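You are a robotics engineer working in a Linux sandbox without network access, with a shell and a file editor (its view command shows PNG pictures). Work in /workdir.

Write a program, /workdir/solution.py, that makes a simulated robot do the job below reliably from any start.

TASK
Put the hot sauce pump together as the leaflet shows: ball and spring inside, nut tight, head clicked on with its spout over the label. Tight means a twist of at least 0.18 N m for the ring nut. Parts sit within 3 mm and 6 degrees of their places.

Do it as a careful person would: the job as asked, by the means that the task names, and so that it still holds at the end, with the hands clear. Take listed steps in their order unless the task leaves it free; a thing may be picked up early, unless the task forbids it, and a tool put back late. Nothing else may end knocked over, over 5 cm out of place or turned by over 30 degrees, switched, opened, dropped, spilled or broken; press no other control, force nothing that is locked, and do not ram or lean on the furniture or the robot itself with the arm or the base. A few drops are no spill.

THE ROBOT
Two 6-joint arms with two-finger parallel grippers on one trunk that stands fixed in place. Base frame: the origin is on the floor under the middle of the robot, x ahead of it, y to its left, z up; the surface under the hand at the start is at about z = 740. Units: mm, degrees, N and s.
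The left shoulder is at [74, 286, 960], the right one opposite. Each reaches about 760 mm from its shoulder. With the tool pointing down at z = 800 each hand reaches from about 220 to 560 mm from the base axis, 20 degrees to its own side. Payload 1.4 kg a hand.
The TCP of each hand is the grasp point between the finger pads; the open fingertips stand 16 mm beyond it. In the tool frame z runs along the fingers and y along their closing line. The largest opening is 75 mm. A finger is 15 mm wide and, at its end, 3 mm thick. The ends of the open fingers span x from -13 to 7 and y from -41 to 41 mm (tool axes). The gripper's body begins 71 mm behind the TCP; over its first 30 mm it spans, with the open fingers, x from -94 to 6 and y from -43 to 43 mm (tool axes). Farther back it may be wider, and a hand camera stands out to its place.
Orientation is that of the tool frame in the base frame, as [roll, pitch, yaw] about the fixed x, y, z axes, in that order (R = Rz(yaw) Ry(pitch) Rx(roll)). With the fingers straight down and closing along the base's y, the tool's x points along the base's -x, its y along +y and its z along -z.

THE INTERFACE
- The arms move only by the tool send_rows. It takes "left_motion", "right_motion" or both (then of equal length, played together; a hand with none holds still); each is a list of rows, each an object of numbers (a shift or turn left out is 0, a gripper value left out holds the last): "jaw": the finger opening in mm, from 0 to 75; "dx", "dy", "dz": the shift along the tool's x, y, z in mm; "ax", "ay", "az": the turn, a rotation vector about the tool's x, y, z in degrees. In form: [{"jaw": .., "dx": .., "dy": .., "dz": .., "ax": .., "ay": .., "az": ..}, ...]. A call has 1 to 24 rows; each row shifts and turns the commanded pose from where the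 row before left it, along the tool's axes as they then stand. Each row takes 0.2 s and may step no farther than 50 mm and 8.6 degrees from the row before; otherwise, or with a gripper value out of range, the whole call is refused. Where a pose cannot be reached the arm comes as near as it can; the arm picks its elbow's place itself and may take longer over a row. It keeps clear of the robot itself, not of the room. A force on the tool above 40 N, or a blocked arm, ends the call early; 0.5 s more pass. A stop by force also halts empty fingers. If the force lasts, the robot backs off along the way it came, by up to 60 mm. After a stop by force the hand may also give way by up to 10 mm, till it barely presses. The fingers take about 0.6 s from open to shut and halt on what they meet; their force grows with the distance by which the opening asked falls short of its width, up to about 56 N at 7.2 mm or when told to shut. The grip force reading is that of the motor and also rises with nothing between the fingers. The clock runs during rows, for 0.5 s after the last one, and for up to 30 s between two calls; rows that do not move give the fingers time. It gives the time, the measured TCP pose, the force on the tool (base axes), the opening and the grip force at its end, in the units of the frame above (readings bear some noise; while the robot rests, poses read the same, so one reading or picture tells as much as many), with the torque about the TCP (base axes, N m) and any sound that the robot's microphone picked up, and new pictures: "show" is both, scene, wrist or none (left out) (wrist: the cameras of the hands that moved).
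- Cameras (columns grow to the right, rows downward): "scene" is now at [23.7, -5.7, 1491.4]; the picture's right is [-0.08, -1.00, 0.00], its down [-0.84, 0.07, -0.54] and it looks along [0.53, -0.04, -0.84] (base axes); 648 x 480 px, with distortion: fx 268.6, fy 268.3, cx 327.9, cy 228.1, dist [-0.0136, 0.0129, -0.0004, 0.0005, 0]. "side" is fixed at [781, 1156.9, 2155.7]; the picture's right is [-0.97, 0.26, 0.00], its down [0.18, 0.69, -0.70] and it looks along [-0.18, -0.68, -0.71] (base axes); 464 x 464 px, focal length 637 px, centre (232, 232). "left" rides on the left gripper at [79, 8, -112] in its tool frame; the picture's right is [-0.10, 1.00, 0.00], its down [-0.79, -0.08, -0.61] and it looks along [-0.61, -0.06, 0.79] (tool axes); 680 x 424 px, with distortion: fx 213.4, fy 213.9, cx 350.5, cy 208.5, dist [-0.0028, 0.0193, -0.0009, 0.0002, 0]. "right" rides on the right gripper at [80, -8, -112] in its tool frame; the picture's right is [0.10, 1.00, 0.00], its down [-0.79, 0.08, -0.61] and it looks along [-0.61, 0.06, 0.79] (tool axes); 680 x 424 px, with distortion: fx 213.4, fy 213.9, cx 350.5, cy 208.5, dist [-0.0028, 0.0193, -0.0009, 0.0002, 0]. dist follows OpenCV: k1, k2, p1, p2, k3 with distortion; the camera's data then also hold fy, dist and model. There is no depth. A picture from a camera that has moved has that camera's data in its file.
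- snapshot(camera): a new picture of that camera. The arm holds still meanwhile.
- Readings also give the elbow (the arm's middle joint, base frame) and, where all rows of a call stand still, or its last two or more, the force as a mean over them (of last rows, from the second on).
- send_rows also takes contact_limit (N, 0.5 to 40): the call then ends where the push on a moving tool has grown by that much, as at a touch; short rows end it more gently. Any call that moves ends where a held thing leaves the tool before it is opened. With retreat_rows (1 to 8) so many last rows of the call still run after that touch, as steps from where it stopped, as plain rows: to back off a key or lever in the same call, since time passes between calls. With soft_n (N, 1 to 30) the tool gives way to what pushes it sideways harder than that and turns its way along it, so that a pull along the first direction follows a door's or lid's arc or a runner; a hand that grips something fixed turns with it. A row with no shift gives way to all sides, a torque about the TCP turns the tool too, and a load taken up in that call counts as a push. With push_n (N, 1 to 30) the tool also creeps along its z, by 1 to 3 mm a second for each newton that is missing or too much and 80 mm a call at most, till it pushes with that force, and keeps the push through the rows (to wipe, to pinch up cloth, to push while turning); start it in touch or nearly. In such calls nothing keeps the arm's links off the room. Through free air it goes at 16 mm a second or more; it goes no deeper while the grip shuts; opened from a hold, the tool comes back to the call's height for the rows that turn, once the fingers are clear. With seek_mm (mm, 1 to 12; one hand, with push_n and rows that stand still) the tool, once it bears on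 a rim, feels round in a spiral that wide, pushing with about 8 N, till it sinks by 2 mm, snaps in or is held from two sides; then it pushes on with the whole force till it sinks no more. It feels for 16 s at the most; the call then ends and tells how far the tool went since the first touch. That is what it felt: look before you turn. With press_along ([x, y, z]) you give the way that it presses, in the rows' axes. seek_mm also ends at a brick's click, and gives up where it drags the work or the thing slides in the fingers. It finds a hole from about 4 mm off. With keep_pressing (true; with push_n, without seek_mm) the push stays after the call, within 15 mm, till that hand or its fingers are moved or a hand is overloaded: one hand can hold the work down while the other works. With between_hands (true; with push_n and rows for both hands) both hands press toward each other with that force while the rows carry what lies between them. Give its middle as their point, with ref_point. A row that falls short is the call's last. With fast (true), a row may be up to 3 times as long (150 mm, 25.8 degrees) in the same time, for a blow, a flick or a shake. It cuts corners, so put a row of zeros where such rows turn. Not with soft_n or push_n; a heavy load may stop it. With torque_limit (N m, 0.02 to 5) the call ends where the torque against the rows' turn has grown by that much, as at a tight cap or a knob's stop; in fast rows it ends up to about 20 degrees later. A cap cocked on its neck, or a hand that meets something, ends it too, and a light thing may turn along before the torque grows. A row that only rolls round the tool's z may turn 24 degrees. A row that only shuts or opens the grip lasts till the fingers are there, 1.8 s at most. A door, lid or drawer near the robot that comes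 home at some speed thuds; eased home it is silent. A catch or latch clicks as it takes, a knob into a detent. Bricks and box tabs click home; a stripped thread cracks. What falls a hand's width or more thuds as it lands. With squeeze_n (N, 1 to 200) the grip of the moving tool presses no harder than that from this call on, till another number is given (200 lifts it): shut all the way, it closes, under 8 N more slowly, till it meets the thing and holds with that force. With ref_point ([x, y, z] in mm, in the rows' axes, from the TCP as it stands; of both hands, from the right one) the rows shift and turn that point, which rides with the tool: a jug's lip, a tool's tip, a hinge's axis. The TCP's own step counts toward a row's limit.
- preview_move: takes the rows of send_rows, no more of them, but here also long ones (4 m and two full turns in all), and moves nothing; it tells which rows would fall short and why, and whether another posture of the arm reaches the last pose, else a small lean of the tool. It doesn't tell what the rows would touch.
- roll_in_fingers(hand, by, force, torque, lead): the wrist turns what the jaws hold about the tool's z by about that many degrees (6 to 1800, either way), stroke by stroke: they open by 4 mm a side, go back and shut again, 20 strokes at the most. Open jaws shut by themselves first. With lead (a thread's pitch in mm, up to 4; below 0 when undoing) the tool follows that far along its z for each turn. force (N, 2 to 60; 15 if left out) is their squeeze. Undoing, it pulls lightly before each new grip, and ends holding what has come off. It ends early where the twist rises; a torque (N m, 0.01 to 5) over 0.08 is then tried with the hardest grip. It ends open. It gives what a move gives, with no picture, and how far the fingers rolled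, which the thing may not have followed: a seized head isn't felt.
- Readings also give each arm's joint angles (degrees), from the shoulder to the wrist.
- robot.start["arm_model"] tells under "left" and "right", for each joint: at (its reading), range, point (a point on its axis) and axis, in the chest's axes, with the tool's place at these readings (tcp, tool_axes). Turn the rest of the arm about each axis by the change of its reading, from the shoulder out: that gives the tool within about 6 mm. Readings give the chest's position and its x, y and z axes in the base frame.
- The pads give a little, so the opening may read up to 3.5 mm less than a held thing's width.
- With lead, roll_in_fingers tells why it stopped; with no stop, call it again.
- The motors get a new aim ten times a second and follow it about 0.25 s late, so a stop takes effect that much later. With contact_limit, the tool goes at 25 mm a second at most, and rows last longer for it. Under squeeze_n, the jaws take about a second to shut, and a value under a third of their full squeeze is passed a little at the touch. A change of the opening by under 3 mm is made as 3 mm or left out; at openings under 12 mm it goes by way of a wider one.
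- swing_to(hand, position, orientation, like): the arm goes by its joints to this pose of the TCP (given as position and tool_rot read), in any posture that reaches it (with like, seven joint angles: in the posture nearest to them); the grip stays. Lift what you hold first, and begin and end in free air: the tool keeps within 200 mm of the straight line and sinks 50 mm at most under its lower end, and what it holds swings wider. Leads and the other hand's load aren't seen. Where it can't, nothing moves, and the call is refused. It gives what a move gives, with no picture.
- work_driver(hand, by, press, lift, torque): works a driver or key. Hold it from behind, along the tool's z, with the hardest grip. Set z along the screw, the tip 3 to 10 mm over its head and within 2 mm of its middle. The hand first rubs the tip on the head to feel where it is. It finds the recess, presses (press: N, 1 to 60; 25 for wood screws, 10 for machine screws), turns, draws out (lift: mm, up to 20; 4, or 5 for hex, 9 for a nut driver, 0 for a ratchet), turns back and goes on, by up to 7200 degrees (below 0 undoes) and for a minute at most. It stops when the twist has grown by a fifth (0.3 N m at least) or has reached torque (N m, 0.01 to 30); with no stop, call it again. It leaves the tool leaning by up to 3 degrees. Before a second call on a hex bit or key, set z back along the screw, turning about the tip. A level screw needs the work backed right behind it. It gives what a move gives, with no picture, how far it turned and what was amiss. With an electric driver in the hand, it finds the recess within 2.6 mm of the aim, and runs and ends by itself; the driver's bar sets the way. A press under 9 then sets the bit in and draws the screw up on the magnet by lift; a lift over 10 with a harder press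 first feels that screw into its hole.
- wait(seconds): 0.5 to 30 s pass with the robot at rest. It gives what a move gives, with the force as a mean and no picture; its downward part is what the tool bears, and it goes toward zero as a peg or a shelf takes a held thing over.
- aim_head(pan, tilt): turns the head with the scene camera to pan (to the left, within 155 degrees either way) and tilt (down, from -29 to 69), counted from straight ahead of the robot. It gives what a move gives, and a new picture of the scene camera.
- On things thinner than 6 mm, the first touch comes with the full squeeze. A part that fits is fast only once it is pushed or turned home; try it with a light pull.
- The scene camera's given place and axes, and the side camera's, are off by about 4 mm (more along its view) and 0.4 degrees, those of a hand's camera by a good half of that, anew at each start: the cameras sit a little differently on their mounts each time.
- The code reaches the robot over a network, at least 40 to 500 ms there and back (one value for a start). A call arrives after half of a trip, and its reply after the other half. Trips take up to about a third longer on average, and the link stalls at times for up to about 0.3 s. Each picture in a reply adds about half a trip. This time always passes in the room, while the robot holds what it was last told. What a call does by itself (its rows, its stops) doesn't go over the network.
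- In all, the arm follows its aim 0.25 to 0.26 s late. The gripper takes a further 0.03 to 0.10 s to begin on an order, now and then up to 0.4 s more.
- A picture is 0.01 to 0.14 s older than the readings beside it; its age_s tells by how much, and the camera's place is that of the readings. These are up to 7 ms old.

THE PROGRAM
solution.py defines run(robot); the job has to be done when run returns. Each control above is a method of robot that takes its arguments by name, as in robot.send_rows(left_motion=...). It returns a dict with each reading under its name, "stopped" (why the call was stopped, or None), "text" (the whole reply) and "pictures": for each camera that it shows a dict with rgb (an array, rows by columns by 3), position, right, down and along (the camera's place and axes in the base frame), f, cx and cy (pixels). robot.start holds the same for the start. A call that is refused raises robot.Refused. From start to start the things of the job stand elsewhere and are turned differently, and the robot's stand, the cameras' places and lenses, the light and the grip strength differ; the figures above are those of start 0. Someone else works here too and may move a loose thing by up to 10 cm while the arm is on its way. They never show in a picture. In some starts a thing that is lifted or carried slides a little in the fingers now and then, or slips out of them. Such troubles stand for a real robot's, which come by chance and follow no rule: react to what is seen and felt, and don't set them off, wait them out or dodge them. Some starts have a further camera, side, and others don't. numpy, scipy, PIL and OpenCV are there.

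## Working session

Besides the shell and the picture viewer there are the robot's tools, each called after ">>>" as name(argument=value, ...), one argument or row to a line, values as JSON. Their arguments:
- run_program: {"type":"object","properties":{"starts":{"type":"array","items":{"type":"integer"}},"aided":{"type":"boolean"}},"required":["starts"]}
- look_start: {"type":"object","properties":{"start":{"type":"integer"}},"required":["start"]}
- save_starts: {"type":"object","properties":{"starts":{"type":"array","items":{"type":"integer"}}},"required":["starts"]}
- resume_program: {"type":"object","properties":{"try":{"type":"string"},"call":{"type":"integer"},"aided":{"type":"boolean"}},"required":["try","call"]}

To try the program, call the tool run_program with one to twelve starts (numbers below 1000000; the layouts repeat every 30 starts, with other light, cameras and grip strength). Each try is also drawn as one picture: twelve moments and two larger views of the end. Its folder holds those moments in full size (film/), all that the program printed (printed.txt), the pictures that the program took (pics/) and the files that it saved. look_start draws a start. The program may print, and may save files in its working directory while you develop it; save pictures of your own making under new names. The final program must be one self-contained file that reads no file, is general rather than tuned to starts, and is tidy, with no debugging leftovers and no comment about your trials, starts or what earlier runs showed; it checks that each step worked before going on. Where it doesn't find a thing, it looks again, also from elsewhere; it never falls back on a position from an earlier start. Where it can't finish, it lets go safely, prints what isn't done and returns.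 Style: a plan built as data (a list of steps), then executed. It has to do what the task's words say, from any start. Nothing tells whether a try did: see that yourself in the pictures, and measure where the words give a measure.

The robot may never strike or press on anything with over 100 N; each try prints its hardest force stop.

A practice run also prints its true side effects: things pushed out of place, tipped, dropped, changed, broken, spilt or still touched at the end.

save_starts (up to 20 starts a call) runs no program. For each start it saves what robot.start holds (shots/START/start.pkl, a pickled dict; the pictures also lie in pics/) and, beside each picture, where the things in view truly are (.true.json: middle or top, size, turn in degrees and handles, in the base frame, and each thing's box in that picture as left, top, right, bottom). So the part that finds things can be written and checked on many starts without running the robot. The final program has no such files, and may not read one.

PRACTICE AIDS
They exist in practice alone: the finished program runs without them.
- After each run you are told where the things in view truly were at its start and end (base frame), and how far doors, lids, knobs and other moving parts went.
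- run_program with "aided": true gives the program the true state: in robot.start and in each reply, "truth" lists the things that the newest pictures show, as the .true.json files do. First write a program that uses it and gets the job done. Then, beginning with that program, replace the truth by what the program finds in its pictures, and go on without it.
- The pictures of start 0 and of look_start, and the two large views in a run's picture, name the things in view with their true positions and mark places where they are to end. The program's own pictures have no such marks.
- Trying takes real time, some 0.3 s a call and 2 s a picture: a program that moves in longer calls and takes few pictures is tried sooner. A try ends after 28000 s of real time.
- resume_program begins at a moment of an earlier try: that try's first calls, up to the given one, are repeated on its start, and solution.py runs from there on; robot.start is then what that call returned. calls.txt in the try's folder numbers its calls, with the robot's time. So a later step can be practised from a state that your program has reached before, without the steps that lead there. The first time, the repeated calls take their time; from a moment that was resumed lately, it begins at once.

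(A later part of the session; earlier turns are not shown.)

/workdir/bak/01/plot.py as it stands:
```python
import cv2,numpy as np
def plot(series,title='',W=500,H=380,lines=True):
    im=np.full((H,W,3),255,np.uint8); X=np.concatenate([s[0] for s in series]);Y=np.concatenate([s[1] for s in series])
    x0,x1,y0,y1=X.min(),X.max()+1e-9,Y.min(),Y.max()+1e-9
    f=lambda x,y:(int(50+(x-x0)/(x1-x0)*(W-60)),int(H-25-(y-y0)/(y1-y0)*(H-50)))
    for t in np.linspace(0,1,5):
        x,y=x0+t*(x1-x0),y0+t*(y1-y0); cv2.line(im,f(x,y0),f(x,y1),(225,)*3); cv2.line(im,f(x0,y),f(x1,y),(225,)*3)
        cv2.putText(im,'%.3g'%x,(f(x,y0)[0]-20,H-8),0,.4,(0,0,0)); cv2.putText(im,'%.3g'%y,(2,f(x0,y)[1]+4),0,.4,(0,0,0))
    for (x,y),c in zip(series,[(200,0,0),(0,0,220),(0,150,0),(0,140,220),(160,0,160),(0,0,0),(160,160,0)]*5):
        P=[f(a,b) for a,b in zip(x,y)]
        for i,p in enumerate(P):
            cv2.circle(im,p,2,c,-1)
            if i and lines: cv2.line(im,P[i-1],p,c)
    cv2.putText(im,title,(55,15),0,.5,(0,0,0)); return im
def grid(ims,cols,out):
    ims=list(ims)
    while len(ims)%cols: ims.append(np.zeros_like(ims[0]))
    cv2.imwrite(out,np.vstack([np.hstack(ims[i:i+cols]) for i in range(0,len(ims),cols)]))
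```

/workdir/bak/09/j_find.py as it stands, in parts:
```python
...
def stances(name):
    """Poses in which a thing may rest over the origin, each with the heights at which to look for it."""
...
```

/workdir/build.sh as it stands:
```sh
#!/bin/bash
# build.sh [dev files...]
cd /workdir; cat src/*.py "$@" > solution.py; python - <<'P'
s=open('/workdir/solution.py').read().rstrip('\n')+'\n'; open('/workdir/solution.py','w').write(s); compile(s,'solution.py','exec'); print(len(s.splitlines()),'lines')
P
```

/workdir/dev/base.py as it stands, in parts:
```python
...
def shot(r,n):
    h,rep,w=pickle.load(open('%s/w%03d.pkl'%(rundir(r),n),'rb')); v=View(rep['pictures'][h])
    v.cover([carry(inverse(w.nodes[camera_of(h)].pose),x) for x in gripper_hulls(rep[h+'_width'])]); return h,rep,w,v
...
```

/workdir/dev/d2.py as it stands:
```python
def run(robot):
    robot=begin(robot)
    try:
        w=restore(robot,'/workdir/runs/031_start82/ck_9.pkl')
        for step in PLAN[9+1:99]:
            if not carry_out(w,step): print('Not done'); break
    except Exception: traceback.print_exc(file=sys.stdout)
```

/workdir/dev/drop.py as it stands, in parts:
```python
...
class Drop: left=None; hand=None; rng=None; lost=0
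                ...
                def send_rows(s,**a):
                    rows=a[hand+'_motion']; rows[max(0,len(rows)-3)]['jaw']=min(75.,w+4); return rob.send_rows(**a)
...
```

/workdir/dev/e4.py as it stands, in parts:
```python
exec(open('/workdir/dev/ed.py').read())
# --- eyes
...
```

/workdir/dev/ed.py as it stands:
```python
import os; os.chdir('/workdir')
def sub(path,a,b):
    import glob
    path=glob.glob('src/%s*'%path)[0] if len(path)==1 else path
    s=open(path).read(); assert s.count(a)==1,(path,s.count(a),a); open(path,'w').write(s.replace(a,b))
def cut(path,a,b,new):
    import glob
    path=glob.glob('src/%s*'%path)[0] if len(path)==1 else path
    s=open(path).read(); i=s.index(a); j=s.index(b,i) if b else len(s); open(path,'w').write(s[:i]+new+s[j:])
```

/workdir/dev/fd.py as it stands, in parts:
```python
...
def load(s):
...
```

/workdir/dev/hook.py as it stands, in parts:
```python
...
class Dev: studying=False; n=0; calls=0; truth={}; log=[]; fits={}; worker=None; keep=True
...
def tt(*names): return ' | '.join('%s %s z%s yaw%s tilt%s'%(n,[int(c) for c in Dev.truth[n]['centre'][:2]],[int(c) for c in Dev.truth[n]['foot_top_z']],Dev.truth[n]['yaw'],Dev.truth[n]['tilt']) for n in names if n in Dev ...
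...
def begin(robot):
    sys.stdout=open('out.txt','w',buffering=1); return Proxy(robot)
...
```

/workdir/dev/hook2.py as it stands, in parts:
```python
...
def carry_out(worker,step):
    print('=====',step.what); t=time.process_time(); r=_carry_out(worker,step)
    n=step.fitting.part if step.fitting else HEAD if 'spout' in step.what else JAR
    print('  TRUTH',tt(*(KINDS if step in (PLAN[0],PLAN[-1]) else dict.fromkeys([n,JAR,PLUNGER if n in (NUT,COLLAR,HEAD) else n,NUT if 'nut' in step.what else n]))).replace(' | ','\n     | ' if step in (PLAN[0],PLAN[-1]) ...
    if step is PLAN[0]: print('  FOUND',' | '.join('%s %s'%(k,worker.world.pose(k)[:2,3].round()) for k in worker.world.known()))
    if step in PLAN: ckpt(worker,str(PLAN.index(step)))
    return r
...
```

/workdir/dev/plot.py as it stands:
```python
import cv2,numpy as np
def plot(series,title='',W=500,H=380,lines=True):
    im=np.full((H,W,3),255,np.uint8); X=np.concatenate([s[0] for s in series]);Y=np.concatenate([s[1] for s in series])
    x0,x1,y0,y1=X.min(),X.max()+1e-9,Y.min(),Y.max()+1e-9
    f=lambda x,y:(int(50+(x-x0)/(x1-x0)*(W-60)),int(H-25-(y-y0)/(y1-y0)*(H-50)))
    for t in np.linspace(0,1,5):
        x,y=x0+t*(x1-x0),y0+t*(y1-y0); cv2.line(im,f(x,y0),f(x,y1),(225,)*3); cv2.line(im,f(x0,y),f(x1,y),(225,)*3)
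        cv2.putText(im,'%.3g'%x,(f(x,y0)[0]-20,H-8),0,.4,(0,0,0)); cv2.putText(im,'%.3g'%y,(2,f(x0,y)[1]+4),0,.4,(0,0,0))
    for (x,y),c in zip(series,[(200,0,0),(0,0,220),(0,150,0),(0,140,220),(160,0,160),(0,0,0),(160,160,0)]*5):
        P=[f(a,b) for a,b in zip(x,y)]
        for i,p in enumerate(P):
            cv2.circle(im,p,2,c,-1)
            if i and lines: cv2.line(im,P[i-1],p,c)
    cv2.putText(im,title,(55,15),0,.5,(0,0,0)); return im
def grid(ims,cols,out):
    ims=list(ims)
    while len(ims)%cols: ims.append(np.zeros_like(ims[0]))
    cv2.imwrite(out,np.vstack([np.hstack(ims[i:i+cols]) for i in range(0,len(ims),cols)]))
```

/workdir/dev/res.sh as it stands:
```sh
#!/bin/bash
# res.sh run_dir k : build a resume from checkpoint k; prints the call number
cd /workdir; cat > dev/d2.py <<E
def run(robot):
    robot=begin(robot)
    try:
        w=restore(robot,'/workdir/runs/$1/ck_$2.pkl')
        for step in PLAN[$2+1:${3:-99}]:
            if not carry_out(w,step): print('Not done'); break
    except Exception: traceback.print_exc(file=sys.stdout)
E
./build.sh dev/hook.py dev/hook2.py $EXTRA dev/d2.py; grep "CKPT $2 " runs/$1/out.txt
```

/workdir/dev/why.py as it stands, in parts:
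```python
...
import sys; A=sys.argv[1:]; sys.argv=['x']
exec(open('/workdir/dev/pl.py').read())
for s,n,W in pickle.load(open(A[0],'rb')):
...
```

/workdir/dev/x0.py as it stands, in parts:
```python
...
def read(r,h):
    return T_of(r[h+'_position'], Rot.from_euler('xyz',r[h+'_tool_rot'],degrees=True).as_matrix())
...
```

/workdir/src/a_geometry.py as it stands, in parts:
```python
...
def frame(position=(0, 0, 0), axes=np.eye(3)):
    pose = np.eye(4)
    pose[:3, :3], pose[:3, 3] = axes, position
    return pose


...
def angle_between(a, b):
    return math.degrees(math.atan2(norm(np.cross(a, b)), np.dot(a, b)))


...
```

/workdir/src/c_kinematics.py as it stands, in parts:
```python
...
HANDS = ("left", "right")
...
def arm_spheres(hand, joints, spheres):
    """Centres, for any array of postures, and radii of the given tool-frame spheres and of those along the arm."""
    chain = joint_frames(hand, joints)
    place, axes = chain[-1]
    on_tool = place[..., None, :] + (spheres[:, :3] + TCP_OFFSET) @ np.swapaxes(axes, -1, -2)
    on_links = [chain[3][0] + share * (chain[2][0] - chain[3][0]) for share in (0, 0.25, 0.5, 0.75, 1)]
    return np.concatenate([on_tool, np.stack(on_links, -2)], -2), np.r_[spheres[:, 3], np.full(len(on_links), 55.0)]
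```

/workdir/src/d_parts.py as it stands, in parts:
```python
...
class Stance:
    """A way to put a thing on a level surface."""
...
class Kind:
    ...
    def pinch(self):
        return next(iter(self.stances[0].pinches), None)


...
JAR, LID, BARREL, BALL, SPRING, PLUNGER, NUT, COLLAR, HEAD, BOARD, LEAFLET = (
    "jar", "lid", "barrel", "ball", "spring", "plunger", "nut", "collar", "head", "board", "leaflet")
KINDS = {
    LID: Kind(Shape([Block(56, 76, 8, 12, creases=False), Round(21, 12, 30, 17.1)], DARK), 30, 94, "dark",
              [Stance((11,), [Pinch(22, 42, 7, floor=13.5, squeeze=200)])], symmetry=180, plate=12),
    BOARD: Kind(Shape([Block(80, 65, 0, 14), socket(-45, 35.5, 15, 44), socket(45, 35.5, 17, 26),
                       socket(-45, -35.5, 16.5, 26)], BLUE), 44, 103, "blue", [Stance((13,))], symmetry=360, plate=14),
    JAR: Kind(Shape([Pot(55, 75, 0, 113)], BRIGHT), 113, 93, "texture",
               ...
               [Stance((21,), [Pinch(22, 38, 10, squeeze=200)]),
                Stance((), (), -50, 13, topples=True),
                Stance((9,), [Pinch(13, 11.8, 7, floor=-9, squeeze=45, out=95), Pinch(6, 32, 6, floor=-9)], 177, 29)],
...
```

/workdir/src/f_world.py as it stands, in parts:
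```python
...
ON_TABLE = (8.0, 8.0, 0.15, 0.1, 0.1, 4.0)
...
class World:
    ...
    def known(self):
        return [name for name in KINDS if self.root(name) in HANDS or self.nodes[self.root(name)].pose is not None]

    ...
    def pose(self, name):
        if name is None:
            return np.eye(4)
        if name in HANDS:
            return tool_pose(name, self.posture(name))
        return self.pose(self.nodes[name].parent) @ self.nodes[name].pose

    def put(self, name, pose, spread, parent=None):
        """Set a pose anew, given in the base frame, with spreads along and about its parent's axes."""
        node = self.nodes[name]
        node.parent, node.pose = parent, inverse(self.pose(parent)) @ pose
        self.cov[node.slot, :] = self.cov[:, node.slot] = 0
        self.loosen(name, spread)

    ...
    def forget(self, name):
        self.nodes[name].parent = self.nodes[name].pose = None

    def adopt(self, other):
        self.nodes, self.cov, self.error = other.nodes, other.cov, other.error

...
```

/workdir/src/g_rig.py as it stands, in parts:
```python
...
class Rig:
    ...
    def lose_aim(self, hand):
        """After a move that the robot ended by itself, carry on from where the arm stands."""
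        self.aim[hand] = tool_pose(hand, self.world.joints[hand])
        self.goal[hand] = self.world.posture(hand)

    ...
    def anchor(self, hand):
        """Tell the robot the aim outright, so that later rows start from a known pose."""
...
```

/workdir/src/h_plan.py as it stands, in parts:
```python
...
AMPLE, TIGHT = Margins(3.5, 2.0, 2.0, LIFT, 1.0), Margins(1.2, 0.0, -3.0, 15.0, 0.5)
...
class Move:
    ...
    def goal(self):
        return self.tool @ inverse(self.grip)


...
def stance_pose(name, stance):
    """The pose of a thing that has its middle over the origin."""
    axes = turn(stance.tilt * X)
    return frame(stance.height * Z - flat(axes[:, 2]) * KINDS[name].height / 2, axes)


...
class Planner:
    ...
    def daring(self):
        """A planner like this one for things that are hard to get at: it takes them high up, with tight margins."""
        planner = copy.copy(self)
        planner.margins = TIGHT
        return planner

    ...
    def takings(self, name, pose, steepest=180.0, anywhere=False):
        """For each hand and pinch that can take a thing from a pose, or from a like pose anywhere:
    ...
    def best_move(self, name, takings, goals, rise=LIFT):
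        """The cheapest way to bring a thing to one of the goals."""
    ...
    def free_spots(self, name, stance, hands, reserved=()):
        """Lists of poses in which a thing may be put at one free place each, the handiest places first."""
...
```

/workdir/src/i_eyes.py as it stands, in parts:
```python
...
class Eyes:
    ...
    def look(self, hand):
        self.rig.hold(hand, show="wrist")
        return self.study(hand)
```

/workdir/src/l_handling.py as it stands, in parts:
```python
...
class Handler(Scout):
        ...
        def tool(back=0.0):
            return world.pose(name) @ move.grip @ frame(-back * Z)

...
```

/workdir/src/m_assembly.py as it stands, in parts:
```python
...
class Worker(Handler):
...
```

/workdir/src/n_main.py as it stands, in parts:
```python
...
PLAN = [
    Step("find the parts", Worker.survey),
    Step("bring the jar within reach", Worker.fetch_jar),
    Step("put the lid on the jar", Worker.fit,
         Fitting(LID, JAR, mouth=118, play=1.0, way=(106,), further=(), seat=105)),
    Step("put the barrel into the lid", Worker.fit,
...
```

View /workdir/v/a.png

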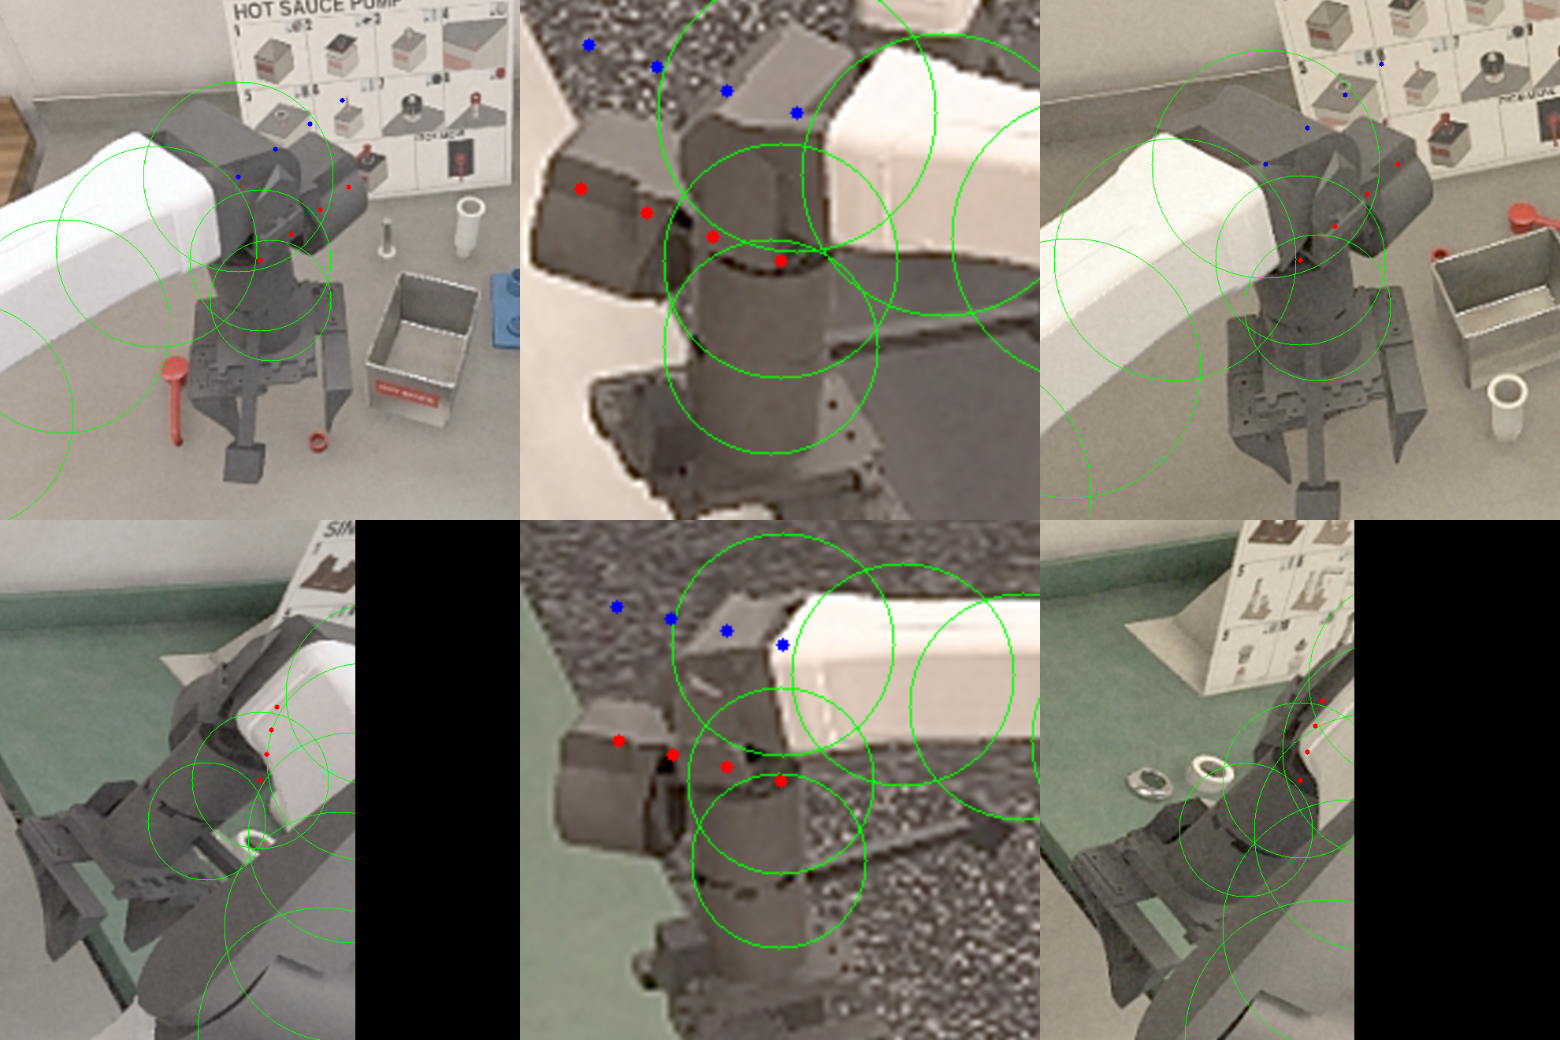

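```bash
cd /workdir && python - <<'E'
exec(open('/workdir/dev/ed.py').read())
sub('c','''    on_links = [chain[3][0] + share * (chain[2][0] - chain[3][0]) for share in (0, 0.25, 0.5, 0.75, 1)]
    return np.concatenate([on_tool, np.stack(on_links, -2)], -2), np.r_[spheres[:, 3], np.full(len(on_links), 55.0)]
''','''    on_forearm = [chain[3][0] + share * (chain[2][0] - chain[3][0]) for share in (0, 0.25, 0.5, 0.75, 1)]
    wrist_motor = chain[4][0] - 68 * chain[3][1][..., 0]
    centres = np.concatenate([on_tool, np.stack(on_forearm + [wrist_motor], -2)], -2)
    return centres, np.r_[spheres[:, 3], np.full(len(on_forearm), 55.0), 42.0]
''')
E
cat > dev/x3.py <<'E'
import sys; A=sys.argv[1:]; sys.argv=['x']
exec(open('/workdir/dev/pl.py').read())
W=shot('034:82',41)[2]; W.put(HEAD,frame((400,0,740))@stance_pose(HEAD,KINDS[HEAD].stances[2]),ON_TABLE); n=HEAD
for tilt,out in ((-50,95),(-55,95),(-55,100),(-60,95)):
  for P in (Planner(W),Planner(W).daring()):
    st=KINDS[n].stances; st[1].tilt=tilt; st[1].height=16*math.sin(math.radians(-tilt))+1; st[2].pinches[0].out=out
    ideal=P.takings(n,W.pose(n),anywhere=True); ms=[]
    for goals in P.free_spots(n,st[1],HANDS):
        ms+=[m for m in (P.best_move(n,ideal,[g]) for g in goals) if m.hand]
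    import collections
    print(tilt,out,P.margins is TIGHT,len(ms),collections.Counter((round(angle_between(m.grip[:3,2],-Z)),int(m.tool[2,0]>0),m.pinch.out) for m in ms))
    # can those grips be taken anywhere?
    if ms:
        k=0;tot=0
        for goals in itertools.islice(P.free_spots(n,st[2],HANDS),12):
            for g in goals: tot+=1; k+=bool(P.best_move(n,P.takings(n,g),[m.goal() for m in ms[:30]]).hand)
        print('    inverted poses that lead on:',k,'of',tot)
E
timeout 560 python dev/x3.py
```

```text
-50 95 False 55 Counter({(125, 0, 95): 29, (125, 1, 95): 18, (130, 0, 95): 8})
    inverted poses that lead on: 0 of 128
-50 95 True 70 Counter({(125, 0, 95): 41, (125, 1, 95): 21, (130, 0, 95): 8})
    inverted poses that lead on: 14 of 128
-55 95 False 84 Counter({(125, 0, 95): 28, (125, 1, 95): 25, (130, 0, 95): 14, (135, 0, 95): 12, (130, 1, 95): 3, (140, 0, 95): 2})
    inverted poses that lead on: 32 of 128
-55 95 True 95 Counter({(125, 0, 95): 33, (125, 1, 95): 29, (130, 0, 95): 15, (135, 0, 95): 12, (130, 1, 95): 4, (140, 0, 95): 2})
    inverted poses that lead on: 34 of 128
-55 100 False 84 Counter({(125, 1, 100): 24, (125, 0, 100): 23, (130, 0, 100): 18, (135, 0, 100): 9, (140, 0, 100): 6, (130, 1, 100): 4})
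    inverted poses that lead on: 31 of 128
-55 100 True 94 Counter({(125, 0, 100): 28, (125, 1, 100): 26, (130, 0, 100): 20, (135, 0, 100): 9, (140, 0, 100): 6, (130, 1, 100): 5})
    inverted poses that lead on: 34 of 128
-60 95 False 96 Counter({(135, 0, 95): 20, (125, 1, 95): 19, (140, 0, 95): 14, (125, 0, 95): 13, (130, 0, 95): 13, (130, 1, 95): 12, (135, 1, 95): 5})
    inverted poses that lead on: 32 of 128
-60 95 True 117 Counter({(135, 0, 95): 30, (125, 1, 95): 23, (130, 0, 95): 16, (125, 0, 95): 15, (140, 0, 95): 15, (130, 1, 95): 12, (135, 1, 95): 6})
    inverted poses that lead on: 34 of 128
```

```bash
cd /workdir && python - <<'E'
exec(open('/workdir/dev/ed.py').read())
sub('d','Stance((), (), -50, 13, topples=True)','Stance((), (), -55, 14, topples=True)')
E
dev/res.sh 031_start82 9
```

```text
2689 lines
CKPT 9 call 405
```

>>> resume_program(
  try="031_start82",
  call=405,
  aided=true,
)

```text
start 82: the program ran to its end; ended at 1475 s after 65 calls; force stops 0; side effects: none; picture: runs/035_start82/film.png
truly, at the start (base frame, mm): steel sauce jar middle [513.0, -154.0, 796.0], turned 8.0 degrees; pump lid middle [532.0, 60.0, 755.0], turned -73.0 degrees; pump barrel middle [383.0, -117.0, 792.0], turned 71.0 degrees; valve ball middle [440.0, -432.0, 747.0], turned -120.0 degrees; pump spring middle [553.0, -316.0, 774.0], turned 35.0 degrees; pump plunger middle [490.0, -525.0, 780.0], turned -130.0 degrees; portion collar middle [649.0, -97.0, 747.0], turned 148.0 degrees; ring nut middle [537.0, -455.0, 750.0], turned -89.0 degrees; spout head middle [659.0, -251.0, 754.0], turned -33.0 degrees; drying board middle [520.0, -330.0, 762.0], turned -90.0 degrees
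truly, at the end (base frame, mm): steel sauce jar middle [300.0, -69.0, 796.0], turned 8.0 degrees; pump lid middle [300.0, -68.0, 860.0], turned -172.0 degrees; portion collar middle [300.0, -68.0, 889.0], turned -174.0 degrees; ring nut middle [300.0, -68.0, 872.0], turned 29.0 degrees; spout head middle [306.0, -110.0, 926.0], turned 9.0 degrees; drying board middle [522.0, -330.0, 762.0], turned -91.0 degrees; red tape gun middle [379.0, 759.0, 769.0], turned 10.0 degrees
```

```bash
cd /workdir && grep -v '^ *pic' runs/035_start82/out.txt | grep -v 'shifted\|recover;\|!! TROUBLE' | cut -c1-170 | head -70
```

```text
===== click the head on
  [0 1302s] relay head right 44.95698369525209 [ 370. -420.] 40.99999999999999
   after pick head [704, -338] z[740, 769] yaw-31.0 tilt0
click the head on: the head is not where it was
  [18 1346s] found head [(740 -275 739 m0.63 s0.81), (741 -275 739 m0.47 s0.44), (760 -275 768 m0.62 s0.38 I), (753 -275 769 m0.48 s0.23 I)]
  [18 1346s] best head (740 -275 739 m0.63 s0.81)
  [18 1346s] relay head right 56.571357653510034 [ 370. -330.] 50.0
  [26 1372s] pick miss [-0.55  0.62  0.13]
  [28 1374s] grip 37.1 55.2
   after pick head [701, -338] z[764, 794] yaw-31.0 tilt1
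  [34 1394s] set down [-0.57 -0.09 -0.39 -0.07  0.01 -0.03]
   after set_down head [311, -340] z[740, 769] yaw-92.0 tilt0
  [37 1400s] fit head right 17.40612302362385 10.0
  [43 1416s] pick miss [-1.44 -0.7  -0.84]
  [45 1419s] grip 36.7 54.9
   after pick head [310, -341] z[773, 804] yaw-91.0 tilt1
  [50 1436s] brought 106 [ 0.9   0.24 -1.26 -0.1  -0.04 -0.12]
  [51 1441s] brought 86 [-0.84  0.07 -2.13 -0.38  0.31  0.13]
  [52 1444s] brought 86 [-0.95  0.76 -1.13 -0.1   0.04  0.21]
  [53 1448s] brought 86 [-0.27 -0.06 -1.38 -0.1   0.12  0.03]
  [54 1452s] brought 73 [ 0.98  0.63  4.21  0.32 -0.56  0.07]
  [55 1455s] pressed 10 [1.1, 0.9, 12.2] 
   SOUND ['heard: snap']
  [56 1456s] pressed 16 [-1.0, -1.0, 13.9]  snap
  TRUTH head [306, -110] z[910, 942] yaw9.0 tilt2 | jar [300, -69] z[740, 853] yaw8.0 tilt0 | plunger [300, -68] z[845, 926] yaw-23.0 tilt0 cpu 10
CKPT 10 call 60
===== turn the spout over the label
  [63 1470s] spout [ 1.03  0.38  0.   -1.65  0.89 -0.48] 65.78935215199427
  TRUTH head [306, -110] z[910, 942] yaw9.0 tilt2 | jar [300, -69] z[740, 853] yaw8.0 tilt0 | plunger [300, -68] z[845, 926] yaw-23.0 tilt0 cpu 0
CKPT 11 call 63
===== take the hands away
  TRUTH lid [300, -68] z[845, 875] yaw-172.0 tilt0
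     | board [522, -330] z[740, 784] yaw-91.0 tilt0
     | jar [300, -69] z[740, 853] yaw8.0 tilt0
     | leaflet [891, -170] z[740, 1005] yaw-88.0 tilt0
     | nut [300, -68] z[861, 882] yaw29.0 tilt0
     | head [306, -110] z[910, 942] yaw9.0 tilt2
     | collar [300, -68] z[882, 896] yaw-174.0 tilt0
     | plunger [300, -68] z[845, 926] yaw-23.0 tilt0 cpu 0
CKPT 12 call 65
```

```bash
cd /workdir && grep -H 'LANDED' runs/033_*/out.txt | sed 's/runs.033_//; s/.out.txt:LANDED//' | cut -c1-130 | grep -v 'tilt0 '; sed -n 52,62p runs/034_start82/calls.txt; wc -l runs/034_start82/calls.txt; ls runs/033_*/ck* 2>/dev/null
```

```text
start77 lid [552, -95] z[739, 795] yaw-121.0 tilt10 | est None
start77 nut [470, -55] z[737, 776] yaw103.0 tilt164 | est None
start77 plunger [349, -74] z[729, 772] yaw49.0 tilt95 | est (array([ 379., -103.,  753.]), 94)
start77 plunger [283, -124] z[731, 770] yaw-104.0 tilt95 | est (array([ 327., -119.,  753.]), 95)
start77 plunger [277, -126] z[731, 770] yaw-106.0 tilt95 | est (array([ 320., -123.,  753.]), 94)
start77 barrel [575, -270] z[740, 801] yaw124.0 tilt87 | est (array([ 544., -301.,  769.]), 87)
start77 barrel [527, -380] z[727, 787] yaw82.0 tilt87 | est None
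start77 spring [555, -151] z[767, 812] yaw-100.0 tilt10 | est (array([ 574., -151.,  754.]), 0)
start77 spring [548, -151] z[766, 811] yaw-89.0 tilt10 | est (array([ 579., -146.,  754.]), 0)
start77 spring [548, -151] z[766, 811] yaw-89.0 tilt10 | est (array([ 577., -154.,  740.]), 0)
start77 ball [534, -451] z[737, 757] yaw60.0 tilt107 | est (array([ 539., -452.,  740.]), 0)
start77 ball [445, -449] z[738, 756] yaw29.0 tilt104 | est (array([ 448., -450.,  740.]), 0)
start77 ball [441, -447] z[738, 756] yaw26.0 tilt105 | est (array([ 445., -447.,  740.]), 0)
start83 head [390, 198] z[735, 771] yaw-26.0 tilt177 | est (array([371., 171., 740.]), 0)
start83 nut [588, -362] z[740, 761] yaw81.0 tilt180 | est (array([ 607., -350.,  740.]), 0)
start83 plunger [418, 69] z[729, 772] yaw-8.0 tilt95 | est None
start83 barrel [435, -314] z[728, 787] yaw-53.0 tilt87 | est (array([ 414., -332.,  755.]), 87)
start83 spring [492, -72] z[735, 768] yaw-49.0 tilt90 | est (array([482., -71., 752.]), 90)
start83 spring [481, -157] z[749, 782] yaw4.0 tilt90 | est (array([ 491., -126.,  765.]), 90)
start83 spring [484, -154] z[749, 782] yaw4.0 tilt90 | est None
start83 ball [435, -122] z[753, 769] yaw51.0 tilt4 | est (array([ 445., -111.,  753.]), 0)
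start83 ball [137, 152] z[42, 64] yaw-115.0 tilt79 | est (array([ 496., -128.,  753.]), 0)
start83 ball [137, 152] z[42, 64] yaw-115.0 tilt79 | est (array([ 511., -124.,  753.]), 0)
start87 head [456, 379] z[735, 771] yaw50.0 tilt177 | est None
start87 plunger [491, -438] z[729, 772] yaw55.0 tilt95 | est (array([ 446., -427.,  753.]), 95)
start87 plunger [491, -438] z[729, 772] yaw55.0 tilt95 | est (array([ 446., -426.,  753.]), 95)
start87 plunger [491, -438] z[729, 772] yaw55.0 tilt95 | est (array([ 446., -426.,  753.]), 95)
start87 barrel [444, -123] z[731, 783] yaw-20.0 tilt87 | est (array([ 414., -169.,  755.]), 88)
start87 barrel [445, -120] z[731, 783] yaw-20.0 tilt87 | est (array([ 414., -164.,  755.]), 87)
start87 barrel [374, -230] z[728, 787] yaw-22.0 tilt87 | est (array([ 388., -194.,  755.]), 87)
start87 spring [579, -334] z[736, 766] yaw29.0 tilt90 | est (array([ 577., -363.,  752.]), 90)
start87 spring [565, -343] z[736, 766] yaw-145.0 tilt90 | est (array([ 541., -339.,  751.]), 90)
start87 spring [553, -352] z[740, 763] yaw-130.0 tilt90 | est (array([ 525., -350.,  752.]), 90)
start88 plunger [528, -147] z[732, 770] yaw26.0 tilt95 | est (array([ 557., -178.,  753.]), 95)
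start88 plunger [517, -129] z[733, 769] yaw27.0 tilt95 | est (array([ 548., -158.,  753.]), 95)
start88 plunger [573, 118] z[732, 769] yaw157.0 tilt95 | est (array([614., 149., 753.]), 95)
start88 collar [470, 106] z[737, 767] yaw62.0 tilt90 | est (array([472., 115., 752.]), 90)
start88 collar [467, 107] z[737, 767] yaw64.0 tilt90 | est (array([481., 110., 752.]), 90)
start88 collar [446, 119] z[740, 754] yaw45.0 tilt180 | est (array([453., 126., 740.]), 0)
start88 barrel [559, -378] z[729, 785] yaw175.0 tilt87 | est (array([ 575., -428.,  755.]), 87)
start88 barrel [559, -378] z[729, 785] yaw175.0 tilt87 | est (array([ 570., -425.,  755.]), 87)
start88 barrel [334, -363] z[729, 785] yaw59.0 tilt87 | est (array([ 301., -336.,  755.]), 87)
start88 spring [412, -335] z[749, 782] yaw-76.0 tilt90 | est (array([ 404., -336.,  765.]), 90)
start88 ball [295, -452] z[738, 756] yaw-127.0 tilt19 | est (array([ 307., -451.,  740.]), 0)
start88 ball [296, -453] z[738, 756] yaw-127.0 tilt19 | est (array([ 308., -451.,  740.]), 0)
start88 ball [320, -388] z[737, 757] yaw95.0 tilt159 | est (array([ 332., -387.,  740.]), 0)
52 172.1 s send_rows
53 174.8 s send_rows
54 175.5 s swing_to
55 178.1 s send_rows
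56 182.1 s send_rows
57 185.2 s send_rows
58 186.7 s send_rows
59 188.1 s send_rows
60 191.7 s send_rows
61 194.0 s send_rows
62 198.0 s send_rows
619 runs/034_start82/calls.txt
```

```bash
cd /workdir && for s in 83 87 88 77; do echo == $s; ls runs/033_start$s/w*.pkl | tail -1; grep -n 'LANDED\|=====' runs/033_start$s/out.txt | tail -5 | cut -c1-100; n=$(grep -n 'LANDED spring\|LANDED barrel' runs/033_start$s/out.txt | tail -1 | cut -d: -f1); head -$n runs/033_start$s/out.txt | grep 'pic ' | tail -1;  sed -n "$((n-3)),$((n+2))p" runs/033_start$s/out.txt | cut -c1-120; grep -c . runs/033_start$s/calls.txt; grep '=====' runs/033_start$s/out.txt; done; cat dev/base.py
```

```text
== 83
runs/033_start83/w350.pkl
491:LANDED spring [481, -157] z[749, 782] yaw4.0 tilt90 | est (array([ 491., -126.,  765.]), 90)
538:LANDED spring [484, -154] z[749, 782] yaw4.0 tilt90 | est None
555:LANDED ball [435, -122] z[753, 769] yaw51.0 tilt4 | est (array([ 445., -111.,  753.]), 0)
581:LANDED ball [137, 152] z[42, 64] yaw-115.0 tilt79 | est (array([ 496., -128.,  753.]), 0)
602:LANDED ball [137, 152] z[42, 64] yaw-115.0 tilt79 | est (array([ 511., -124.,  753.]), 0)
    pic 316 r lid 0.66 board 0.71 collar 0.90 ball 0.75
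    pic 315 r board 0.66 ball 0.72
    pic 316 r lid 0.66 board 0.71 collar 0.90 ball 0.75
  [663 2097s] found spring [(491 -120 764 m0.73 s0.38 L), (497 -157 764 m0.73 s0.32 L), (498 -148 752 m0.55 s0.33), (420
LANDED spring [484, -154] z[749, 782] yaw4.0 tilt90 | est None
  [663 2097s] relay ball left 25.082744074675357 [370. 360.] 29.999999999999996
    pic 317 l board 0.57 barrel 0.59 ball 0.92
745
== 87
runs/033_start87/w324.pkl
474:LANDED spring [565, -343] z[736, 766] yaw-145.0 tilt90 | est (array([ 541., -339.,  751.]), 90)
500:LANDED spring [553, -352] z[740, 763] yaw-130.0 tilt90 | est (array([ 525., -350.,  752.]), 90)
512:LANDED ball [513, -320] z[754, 768] yaw39.0 tilt0 | est (array([422., 415., 740.]), 0)
529:LANDED ball [513, -320] z[754, 768] yaw39.0 tilt0 | est (array([427., 416., 740.]), 0)
547:LANDED ball [513, -320] z[754, 768] yaw39.0 tilt0 | est (array([467., 441., 740.]), 0)
    pic 295 r board 0.59 nut 0.70 barrel 0.78
      shifted barrel 0.62->0.78 [-0.31 -1.86 -2.46 -0.04 -0.06  0.11]
    pic 295 r board 0.59 nut 0.70 barrel 0.78
  [619 1811s] found spring [(524 -349 751 m0.89 s0.66 L), (554 -377 751 m0.89 s0.64 L), (519 -362 751 m0.73 s0.32 L), (5
LANDED spring [553, -352] z[740, 763] yaw-130.0 tilt90 | est (array([ 525., -350.,  752.]), 90)
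  [619 1811s] relay ball left 19.867251601922124 [250. 120.] 0.0
    pic 296 l ball 0.05
670
== 88
runs/033_start88/w319.pkl
470:LANDED spring [454, -327] z[754, 794] yaw-40.0 tilt0 | est (array([ 466., -323.,  754.]), 0)
493:LANDED spring [412, -335] z[749, 782] yaw-76.0 tilt90 | est (array([ 404., -336.,  765.]), 90)
510:LANDED ball [295, -452] z[738, 756] yaw-127.0 tilt19 | est (array([ 307., -451.,  740.]), 0)
526:LANDED ball [296, -453] z[738, 756] yaw-127.0 tilt19 | est (array([ 308., -451.,  740.]), 0)
546:LANDED ball [320, -388] z[737, 757] yaw95.0 tilt159 | est (array([ 332., -387.,  740.]), 0)
    pic 290 r board 0.68 nut 0.85
    pic 289 r board 0.67 barrel 0.60
    pic 290 r board 0.68 nut 0.85
  [655 1840s] found spring [(402 -336 765 m0.80 s0.45 L), (441 -325 765 m0.80 s0.44 L), (415 -334 753 m0.55 s0.33), (406
LANDED spring [412, -335] z[749, 782] yaw-76.0 tilt90 | est (array([ 404., -336.,  765.]), 90)
  [655 1840s] relay ball right 23.037640429788944 [250. -60.] 10.0
    pic 291 r board 0.57 barrel 0.55 spring 0.52 ball 0.67
720
== 77
runs/033_start77/w337.pkl
456:LANDED spring [548, -151] z[766, 811] yaw-89.0 tilt10 | est (array([ 579., -146.,  754.]), 0)
473:LANDED spring [548, -151] z[766, 811] yaw-89.0 tilt10 | est (array([ 577., -154.,  740.]), 0)
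485:LANDED ball [534, -451] z[737, 757] yaw60.0 tilt107 | est (array([ 539., -452.,  740.]), 0)
501:LANDED ball [445, -449] z[738, 756] yaw29.0 tilt104 | est (array([ 448., -450.,  740.]), 0)
519:LANDED ball [441, -447] z[738, 756] yaw26.0 tilt105 | est (array([ 445., -447.,  740.]), 0)
    pic 307 r board 0.38
    pic 306 r board 0.46
    pic 307 r board 0.38
  [646 2033s] found spring [(575 -157 740 m0.41 s0.51), (557 -151 765 m0.46 s0.40 L), (597 -148 765 m0.46 s0.39 L), (558
LANDED spring [548, -151] z[766, 811] yaw-89.0 tilt10 | est (array([ 577., -154.,  740.]), 0)
  [646 2033s] relay ball right 34.72984828766063 [310. 300.] 46.99999999999999
    pic 308 r board 0.48 spring 0.03 ball 0.17
708
import sys,glob,pickle,time,os
sys.path.insert(0,'/workdir/dev')
_ns=globals()
for _f in sorted(glob.glob('/workdir/src/*.py'))+['/workdir/dev/hook.py']: exec(compile(open(_f).read(),_f,'exec'),_ns)
from plot import grid,plot
def rundir(r): return '/workdir/runs/%s_start%s'%tuple(r.split(':'))
def shot(r,n):
    h,rep,w=pickle.load(open('%s/w%03d.pkl'%(rundir(r),n),'rb')); v=View(rep['pictures'][h])
    v.cover([carry(inverse(w.nodes[camera_of(h)].pose),x) for x in gripper_hulls(rep[h+'_width'])]); return h,rep,w,v
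def draw(v,fit,size=250,g=.7,text=None,dots=True):
    if fit.edges is None: return np.zeros((size,size,3),np.uint8)
    u=fit.edges.pixels; c=(u.min(0)+u.max(0))/2; h=(u.max(0)-u.min(0)).max()/2+8; k=size/2/h
    M=np.array([[-k,0,size/2+k*c[0]],[0,-k,size/2+k*c[1]]]); im=cv2.warpAffine((255*(v.colour[:,:,::-1]/255.)**g).astype(np.uint8),M,(size,size),flags=cv2.INTER_CUBIC)
    for p in u@M[:,:2].T+M[:,2] if dots else []: cv2.circle(im,tuple((p*8).astype(int)),7,(0,255,0),-1,cv2.LINE_AA,3)
    cv2.putText(im,text or '%.2f'%fit.score,(3,14),0,.5,(0,255,255)); return im
def survey_of(s):
    f=sorted(glob.glob('/workdir/runs/*_start%d/survey.pkl'%s))[0]; log,fr,tr=pickle.load(open(f,'rb')); return log,tr
```

```bash
cd /workdir && cat > dev/res2.sh <<'E'
#!/bin/bash
# res2.sh run_dir pic : build a resume that takes the world from a picture's pickle, forgets the loose parts and does the job
cd /workdir; cat > dev/d4.py <<X
def run(robot):
    robot=begin(robot)
    try:
        robot.start=robot.send_rows(right_motion=[{'dz':0.0}],show='both'); robot.start=robot.send_rows(left_motion=[{'jaw':75.0}]*4,right_motion=[{'jaw':75.0}]*4,show='both')
        w=Worker(robot); W=w.world; W.adopt(pickle.load(open('/workdir/runs/$1/w$2.pkl','rb'))[2])
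        for h in HANDS: w.rig.lose_aim(h); w.rig.anchor(h); w.eyes.look(h)
        on=W.nodes[JAR].parent==LID
        if on: w.eyes.ignored.add(JAR)
        for n in KINDS:
            if n not in (JAR,BOARD,LEAFLET) and not (on and n==LID):
                if n in W.known(): W.forget(n)
                w.last_seen[n]=np.array(Dev.truth[n]['centre'],float)+(30,-30,0) if n in Dev.truth else np.array([400.,0,740])
        print('BEGIN',tt(*KINDS).replace(' | ','\n   '))
        for step in PLAN[3 if on else 1:]:
            if not carry_out(w,step): print('Not done'); break
    except Exception: traceback.print_exc(file=sys.stdout)
X
./build.sh dev/hook.py dev/hook2.py dev/d4.py
E
chmod +x dev/res2.sh; dev/res2.sh 033_start83 316
```

```text
2698 lines
```

>>> resume_program(
  try="033_start83",
  call=663,
  aided=true,
)

```text
start 83: the program ran to its end; ended at 3285 s after 356 calls; force stops 0; side effects: none; picture: runs/036_start83/film.png
truly, at the start (base frame, mm): steel sauce jar middle [521.0, -1.0, 796.0], turned -112.0 degrees; pump lid middle [263.0, 218.0, 755.0], turned -87.0 degrees; pump barrel middle [331.0, -229.0, 792.0], turned 14.0 degrees; valve ball middle [429.0, -120.0, 761.0], turned 50.0 degrees; pump spring middle [593.0, -168.0, 760.0], turned -71.0 degrees; pump plunger middle [474.0, -194.0, 794.0], turned 96.0 degrees; portion collar middle [377.0, -14.0, 747.0], turned -49.0 degrees; ring nut middle [408.0, -408.0, 750.0], turned -29.0 degrees; spout head middle [485.0, 220.0, 754.0], turned 173.0 degrees; drying board middle [479.0, -189.0, 762.0], turned -99.0 degrees
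truly, at the end (base frame, mm): steel sauce jar middle [316.0, 25.0, 796.0], turned -111.0 degrees; pump lid middle [315.0, 24.0, 860.0], turned -111.0 degrees; pump barrel middle [316.0, 24.0, 826.0], turned -110.0 degrees; pump spring middle [489.0, -145.0, 765.0], turned -169.0 degrees; pump plunger middle [418.0, 69.0, 751.0], turned -8.0 degrees; portion collar middle [286.0, -111.0, 747.0], turned -137.0 degrees; ring nut middle [588.0, -362.0, 751.0], turned 81.0 degrees; spout head middle [390.0, 198.0, 753.0], turned -26.0 degrees; drying board middle [477.0, -179.0, 762.0], turned -94.0 degrees
```

```bash
cd /workdir; grep -v '^ *pic' runs/036_start83/out.txt | grep -v 'shifted\|recover;\|!! TROUBLE\|brought\|pick miss\|CKPT' | cut -c1-170 | head -130
```

```text
BEGIN lid [316, 25] z[845, 875] yaw-112.0 tilt0
   board [482, -185] z[740, 784] yaw-99.0 tilt0
   jar [316, 25] z[740, 853] yaw-111.0 tilt0
   leaflet [803, -93] z[740, 1005] yaw-95.0 tilt0
   nut [588, -362] z[740, 761] yaw81.0 tilt180
   head [390, 198] z[735, 771] yaw-26.0 tilt177
   collar [286, -111] z[740, 754] yaw-137.0 tilt0
   barrel [437, -311] z[727, 787] yaw-53.0 tilt87
   plunger [418, 69] z[729, 772] yaw-8.0 tilt95
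   spring [484, -154] z[749, 782] yaw4.0 tilt90
   ball [431, -117] z[753, 769] yaw51.0 tilt4
===== put the barrel into the lid
  [11 2127s] found nut [(605 -347 760 m0.87 s0.71 I), (608 -348 740 m0.87 s0.65), (613 -348 765 m0.64 s0.34 L), (613 -344 765 m0.64 s0.28 L), (601 -358 765 m0.66 s0.23 L)
  [15 2141s] found nut [(606 -347 760 m0.89 s0.70 I), (609 -348 740 m0.89 s0.66), (623 -351 765 m0.67 s0.34 L), (614 -337 765 m0.66 s0.25 L), (601 -331 765 m0.69 s0.19 L)
  [15 2141s] best nut (606 -347 760 m0.89 s0.70 I)
  [22 2169s] found head [(371 169 768 m0.81 s0.82 I), (368 169 739 m0.73 s0.57)]
  [22 2169s] best head (371 169 768 m0.81 s0.82 I)
  [29 2198s] found collar [(295 -106 739 m0.65 s0.85), (294 -117 752 m0.59 s0.35 L), (298 -102 752 m0.59 s0.35 L), (284 -109 751 m0.61 s0.33 L), (301 -106 752 m0.61 s0.31
  [29 2198s] best collar (295 -106 739 m0.65 s0.85)
  [34 2218s] found barrel [(415 -330 754 m0.82 s0.75 L), (512 -262 754 m0.79 s0.23 L), (421 -327 740 m0.66 s0.15), (499 -279 740 m0.45 s0.13), (433 -300 740 m0.25 s0.16),
  [34 2218s] best barrel (415 -330 754 m0.82 s0.75 L)
  [43 2256s] found plunger [(422 118 753 m0.73 s0.56 L), (424 40 753 m0.65 s0.30 L), (503 -161 766 m0.52 s0.27 L), (496 -123 752 m0.43 s0.29), (424 51 740 m0.53 s0.25), (
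  [49 2279s] found plunger [(422 120 753 m0.76 s0.51 L), (424 40 753 m0.68 s0.29 L), (503 -161 766 m0.54 s0.29 L), (441 -117 739 m0.45 s0.29), (496 -123 752 m0.45 s0.26),
  [49 2279s] best plunger (423 117 753 m0.76 s0.56 L)
  [57 2320s] found spring [(491 -120 764 m0.74 s0.55 L), (495 -161 764 m0.74 s0.50 L), (495 -153 752 m0.55 s0.28), (486 -161 764 m0.64 s0.21 L), (506 -126 764 m0.64 s0.14
  [61 2338s] found spring [(495 -161 764 m0.74 s0.41 L), (490 -122 764 m0.74 s0.40 L), (497 -151 752 m0.59 s0.23), (478 -131 764 m0.54 s0.21 L), (506 -126 764 m0.65 s0.10
  [61 2338s] best spring (497 -162 764 m0.74 s0.48 L)
  [66 2364s] found ball [(441 -107 752 m0.78 s0.70)]
  [66 2364s] best ball (441 -107 752 m0.78 s0.70)
  [66 2364s] relay barrel right 48.416944922439924 [ 400. -390.] 75.0
  [76 2398s] grip 36.2 29.1
   after pick barrel [437, -311] z[726, 787] yaw-52.0 tilt87
put the barrel into the lid: the fingers did not close on the barrel
  [87 2430s] found barrel [(418 -331 754 m0.74 s0.75 L), (520 -259 754 m0.73 s0.33 L), (438 -319 754 m0.49 s0.27 L), (424 -330 740 m0.61 s0.15), (502 -276 740 m0.46 s0.14
  [87 2430s] best barrel (418 -331 754 m0.74 s0.75 L)
  [87 2430s] relay barrel right 53.73358962085959 [ 400. -390.] 75.0
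  [95 2457s] grip 36.4 27.3
   after pick barrel [437, -311] z[726, 787] yaw-53.0 tilt87
put the barrel into the lid: the fingers did not close on the barrel
  [106 2490s] found barrel [(418 -331 754 m0.74 s0.74 L), (521 -259 754 m0.74 s0.32 L), (439 -319 754 m0.49 s0.26 L), (424 -330 740 m0.60 s0.15), (505 -276 740 m0.47 s0.1
  [106 2490s] best barrel (418 -331 754 m0.74 s0.74 L)
  [106 2490s] relay barrel right 59.54201432271462 [ 400. -390.] 75.0
  [114 2517s] grip 36.4 26.9
   after pick barrel [438, -311] z[726, 787] yaw-53.0 tilt87
put the barrel into the lid: the fingers did not close on the barrel
  [125 2549s] found barrel [(417 -331 754 m0.75 s0.73 L), (520 -259 754 m0.74 s0.25 L), (424 -330 740 m0.61 s0.15), (502 -276 740 m0.46 s0.14), (283 -225 740 m0.22 s0.16)
  [125 2549s] best barrel (417 -331 754 m0.75 s0.73 L)
  [125 2549s] relay barrel right 64.369971893107 [ 400. -390.] 75.0
  [138 2598s] grip 36.2 27.1
   after pick barrel [438, -312] z[726, 787] yaw-55.0 tilt87
put the barrel into the lid: the fingers did not close on the barrel
  [149 2633s] found barrel [(496 -276 754 m0.77 s0.31 L), (416 -331 754 m0.79 s0.74 L), (421 -330 740 m0.60 s0.16), (505 -282 740 m0.49 s0.15), (436 -297 740 m0.26 s0.18)
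  [153 2647s] found barrel [(496 -274 754 m0.78 s0.30 L), (416 -330 754 m0.81 s0.71 L), (505 -282 740 m0.51 s0.16), (439 -294 740 m0.23 s0.17), (337 -468 740 m0.19 s0.11)
  [153 2647s] best barrel (525 -259 754 m0.78 s0.34 L)
  [153 2647s] relay barrel right 43.98756273793086 [ 370. -360.] 59.99999999999999
  [161 2685s] grip 30.5 27.9
   after pick barrel [440, -310] z[761, 822] yaw-54.0 tilt87
  [168 2710s] set down [-0.55  2.1  -2.27  0.04  0.15  0.37]
   after set_down barrel [330, -420] z[727, 787] yaw164.0 tilt87
put the barrel into the lid: the barrel is not where it was
  [183 2753s] found barrel [(338 -467 754 m0.84 s0.68 L), (365 -363 754 m0.80 s0.29 L), (337 -393 740 m0.18 s0.16), (352 -369 740 m0.17 s0.16), (340 -462 740 m0.19 s0.12)
  [183 2753s] best barrel (338 -467 754 m0.84 s0.68 L)
  [183 2753s] relay barrel right 44.49190998098511 [ 370. -420.] 68.0
  [191 2780s] grip 36.2 27.7
   after pick barrel [330, -420] z[726, 787] yaw165.0 tilt87
put the barrel into the lid: the fingers did not close on the barrel
  [202 2813s] found barrel [(336 -463 754 m0.86 s0.67 L), (370 -340 754 m0.81 s0.34 L), (337 -456 740 m0.64 s0.15), (337 -423 740 m0.21 s0.15), (355 -369 740 m0.25 s0.13)
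  [202 2813s] best barrel (336 -463 754 m0.86 s0.67 L)
  [202 2813s] relay barrel right 46.15751294507771 [ 370. -420.] 47.0
  [213 2850s] grip 36.0 26.0
   after pick barrel [330, -420] z[726, 787] yaw166.0 tilt87
put the barrel into the lid: the fingers did not close on the barrel
  [224 2878s] found barrel [(336 -462 754 m0.83 s0.65 L), (367 -339 754 m0.79 s0.31 L), (337 -456 740 m0.64 s0.16), (217 -573 740 m0.42 s0.18), (211 -546 740 m0.24 s0.14)
  [228 2894s] found barrel [(336 -463 754 m0.86 s0.72 L), (370 -341 754 m0.81 s0.33 L), (340 -456 740 m0.65 s0.17), (358 -369 740 m0.44 s0.16), (337 -426 740 m0.21 s0.18)
  [228 2894s] best barrel (336 -463 754 m0.86 s0.72 L)
  [228 2894s] relay barrel right 46.18396632667714 [ 370. -420.] 75.0
  [237 2926s] grip 30.4 27.6
   after pick barrel [328, -421] z[759, 819] yaw166.0 tilt87
  [243 2948s] set down [ 3.01  2.69  2.67  0.24 -0.25  0.46]
  [244 2951s] set down [ 3.94  0.42  2.1   1.07 -0.77 -0.49]
   after set_down barrel [351, -425] z[740, 844] yaw178.0 tilt0
  [247 2958s] fit barrel right 17.110906863035623 20.0
  [257 2993s] grip 37.4 34.7
   after pick barrel [351, -425] z[774, 879] yaw178.0 tilt1
  [273 3058s] confirm barrel True 0.7666800096587161 [ 0.54  0.77  1.06  0.68 -0.36  0.01]
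  TRUTH barrel [316, 24] z[774, 878] yaw-110.0 tilt0 | jar [316, 25] z[740, 853] yaw-111.0 tilt0 cpu 124
===== drop the ball into the barrel
  [273 3058s] fit ball right 20.481707342913346 10.0
  [281 3084s] grip 12.6 18.9
   after pick ball [428, -118] z[783, 801] yaw50.0 tilt12
   SOUND ['heard: thud']
  [293 3124s] inside ball 0.68666553 89.8374
  [293 3124s] confirm ball True None [ 0.85 -0.04 -0.    0.06 -0.03  0.08]
  TRUTH ball [316, 24] z[784, 802] yaw118.0 tilt13 | jar [316, 25] z[740, 853] yaw-111.0 tilt0 cpu 3
===== put the spring into the barrel
  [293 3124s] relay spring left 103.88540349190767 [370. 360.] 40.0
   after pick spring [497, -153] z[750, 780] yaw-174.0 tilt90
put the spring into the barrel: the spring is not where it was
  [320 3206s] found spring [(505 -149 764 m0.76 s0.46 L), (492 -109 764 m0.76 s0.44 L), (500 -147 764 m0.61 s0.35 L), (512 -114 764 m0.61 s0.30 L), (496 -120 752 m0.49 s0
  [324 3226s] found spring [(502 -112 764 m0.73 s0.40 L), (509 -152 764 m0.73 s0.39 L), (492 -152 764 m0.60 s0.29 L), (512 -117 764 m0.60 s0.27 L), (499 -135 752 m0.53 s0
  [324 3226s] best spring (506 -151 764 m0.73 s0.43 L)
put the spring into the barrel: neither hand can move the spring
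put the spring into the barrel: neither hand can move the spring
put the spring into the barrel: neither hand can move the spring
put the spring into the barrel: neither hand can move the spring
put the spring into the barrel: neither hand can move the spring
put the spring into the barrel: neither hand can move the spring
put the spring into the barrel: neither hand can move the spring
put the spring into the barrel: neither hand can move the spring
put the spring into the barrel: neither hand can move the spring
  TRUTH spring [489, -145] z[750, 780] yaw-169.0 tilt90 | jar [316, 25] z[740, 853] yaw-111.0 tilt0 cpu 12
Not done
```

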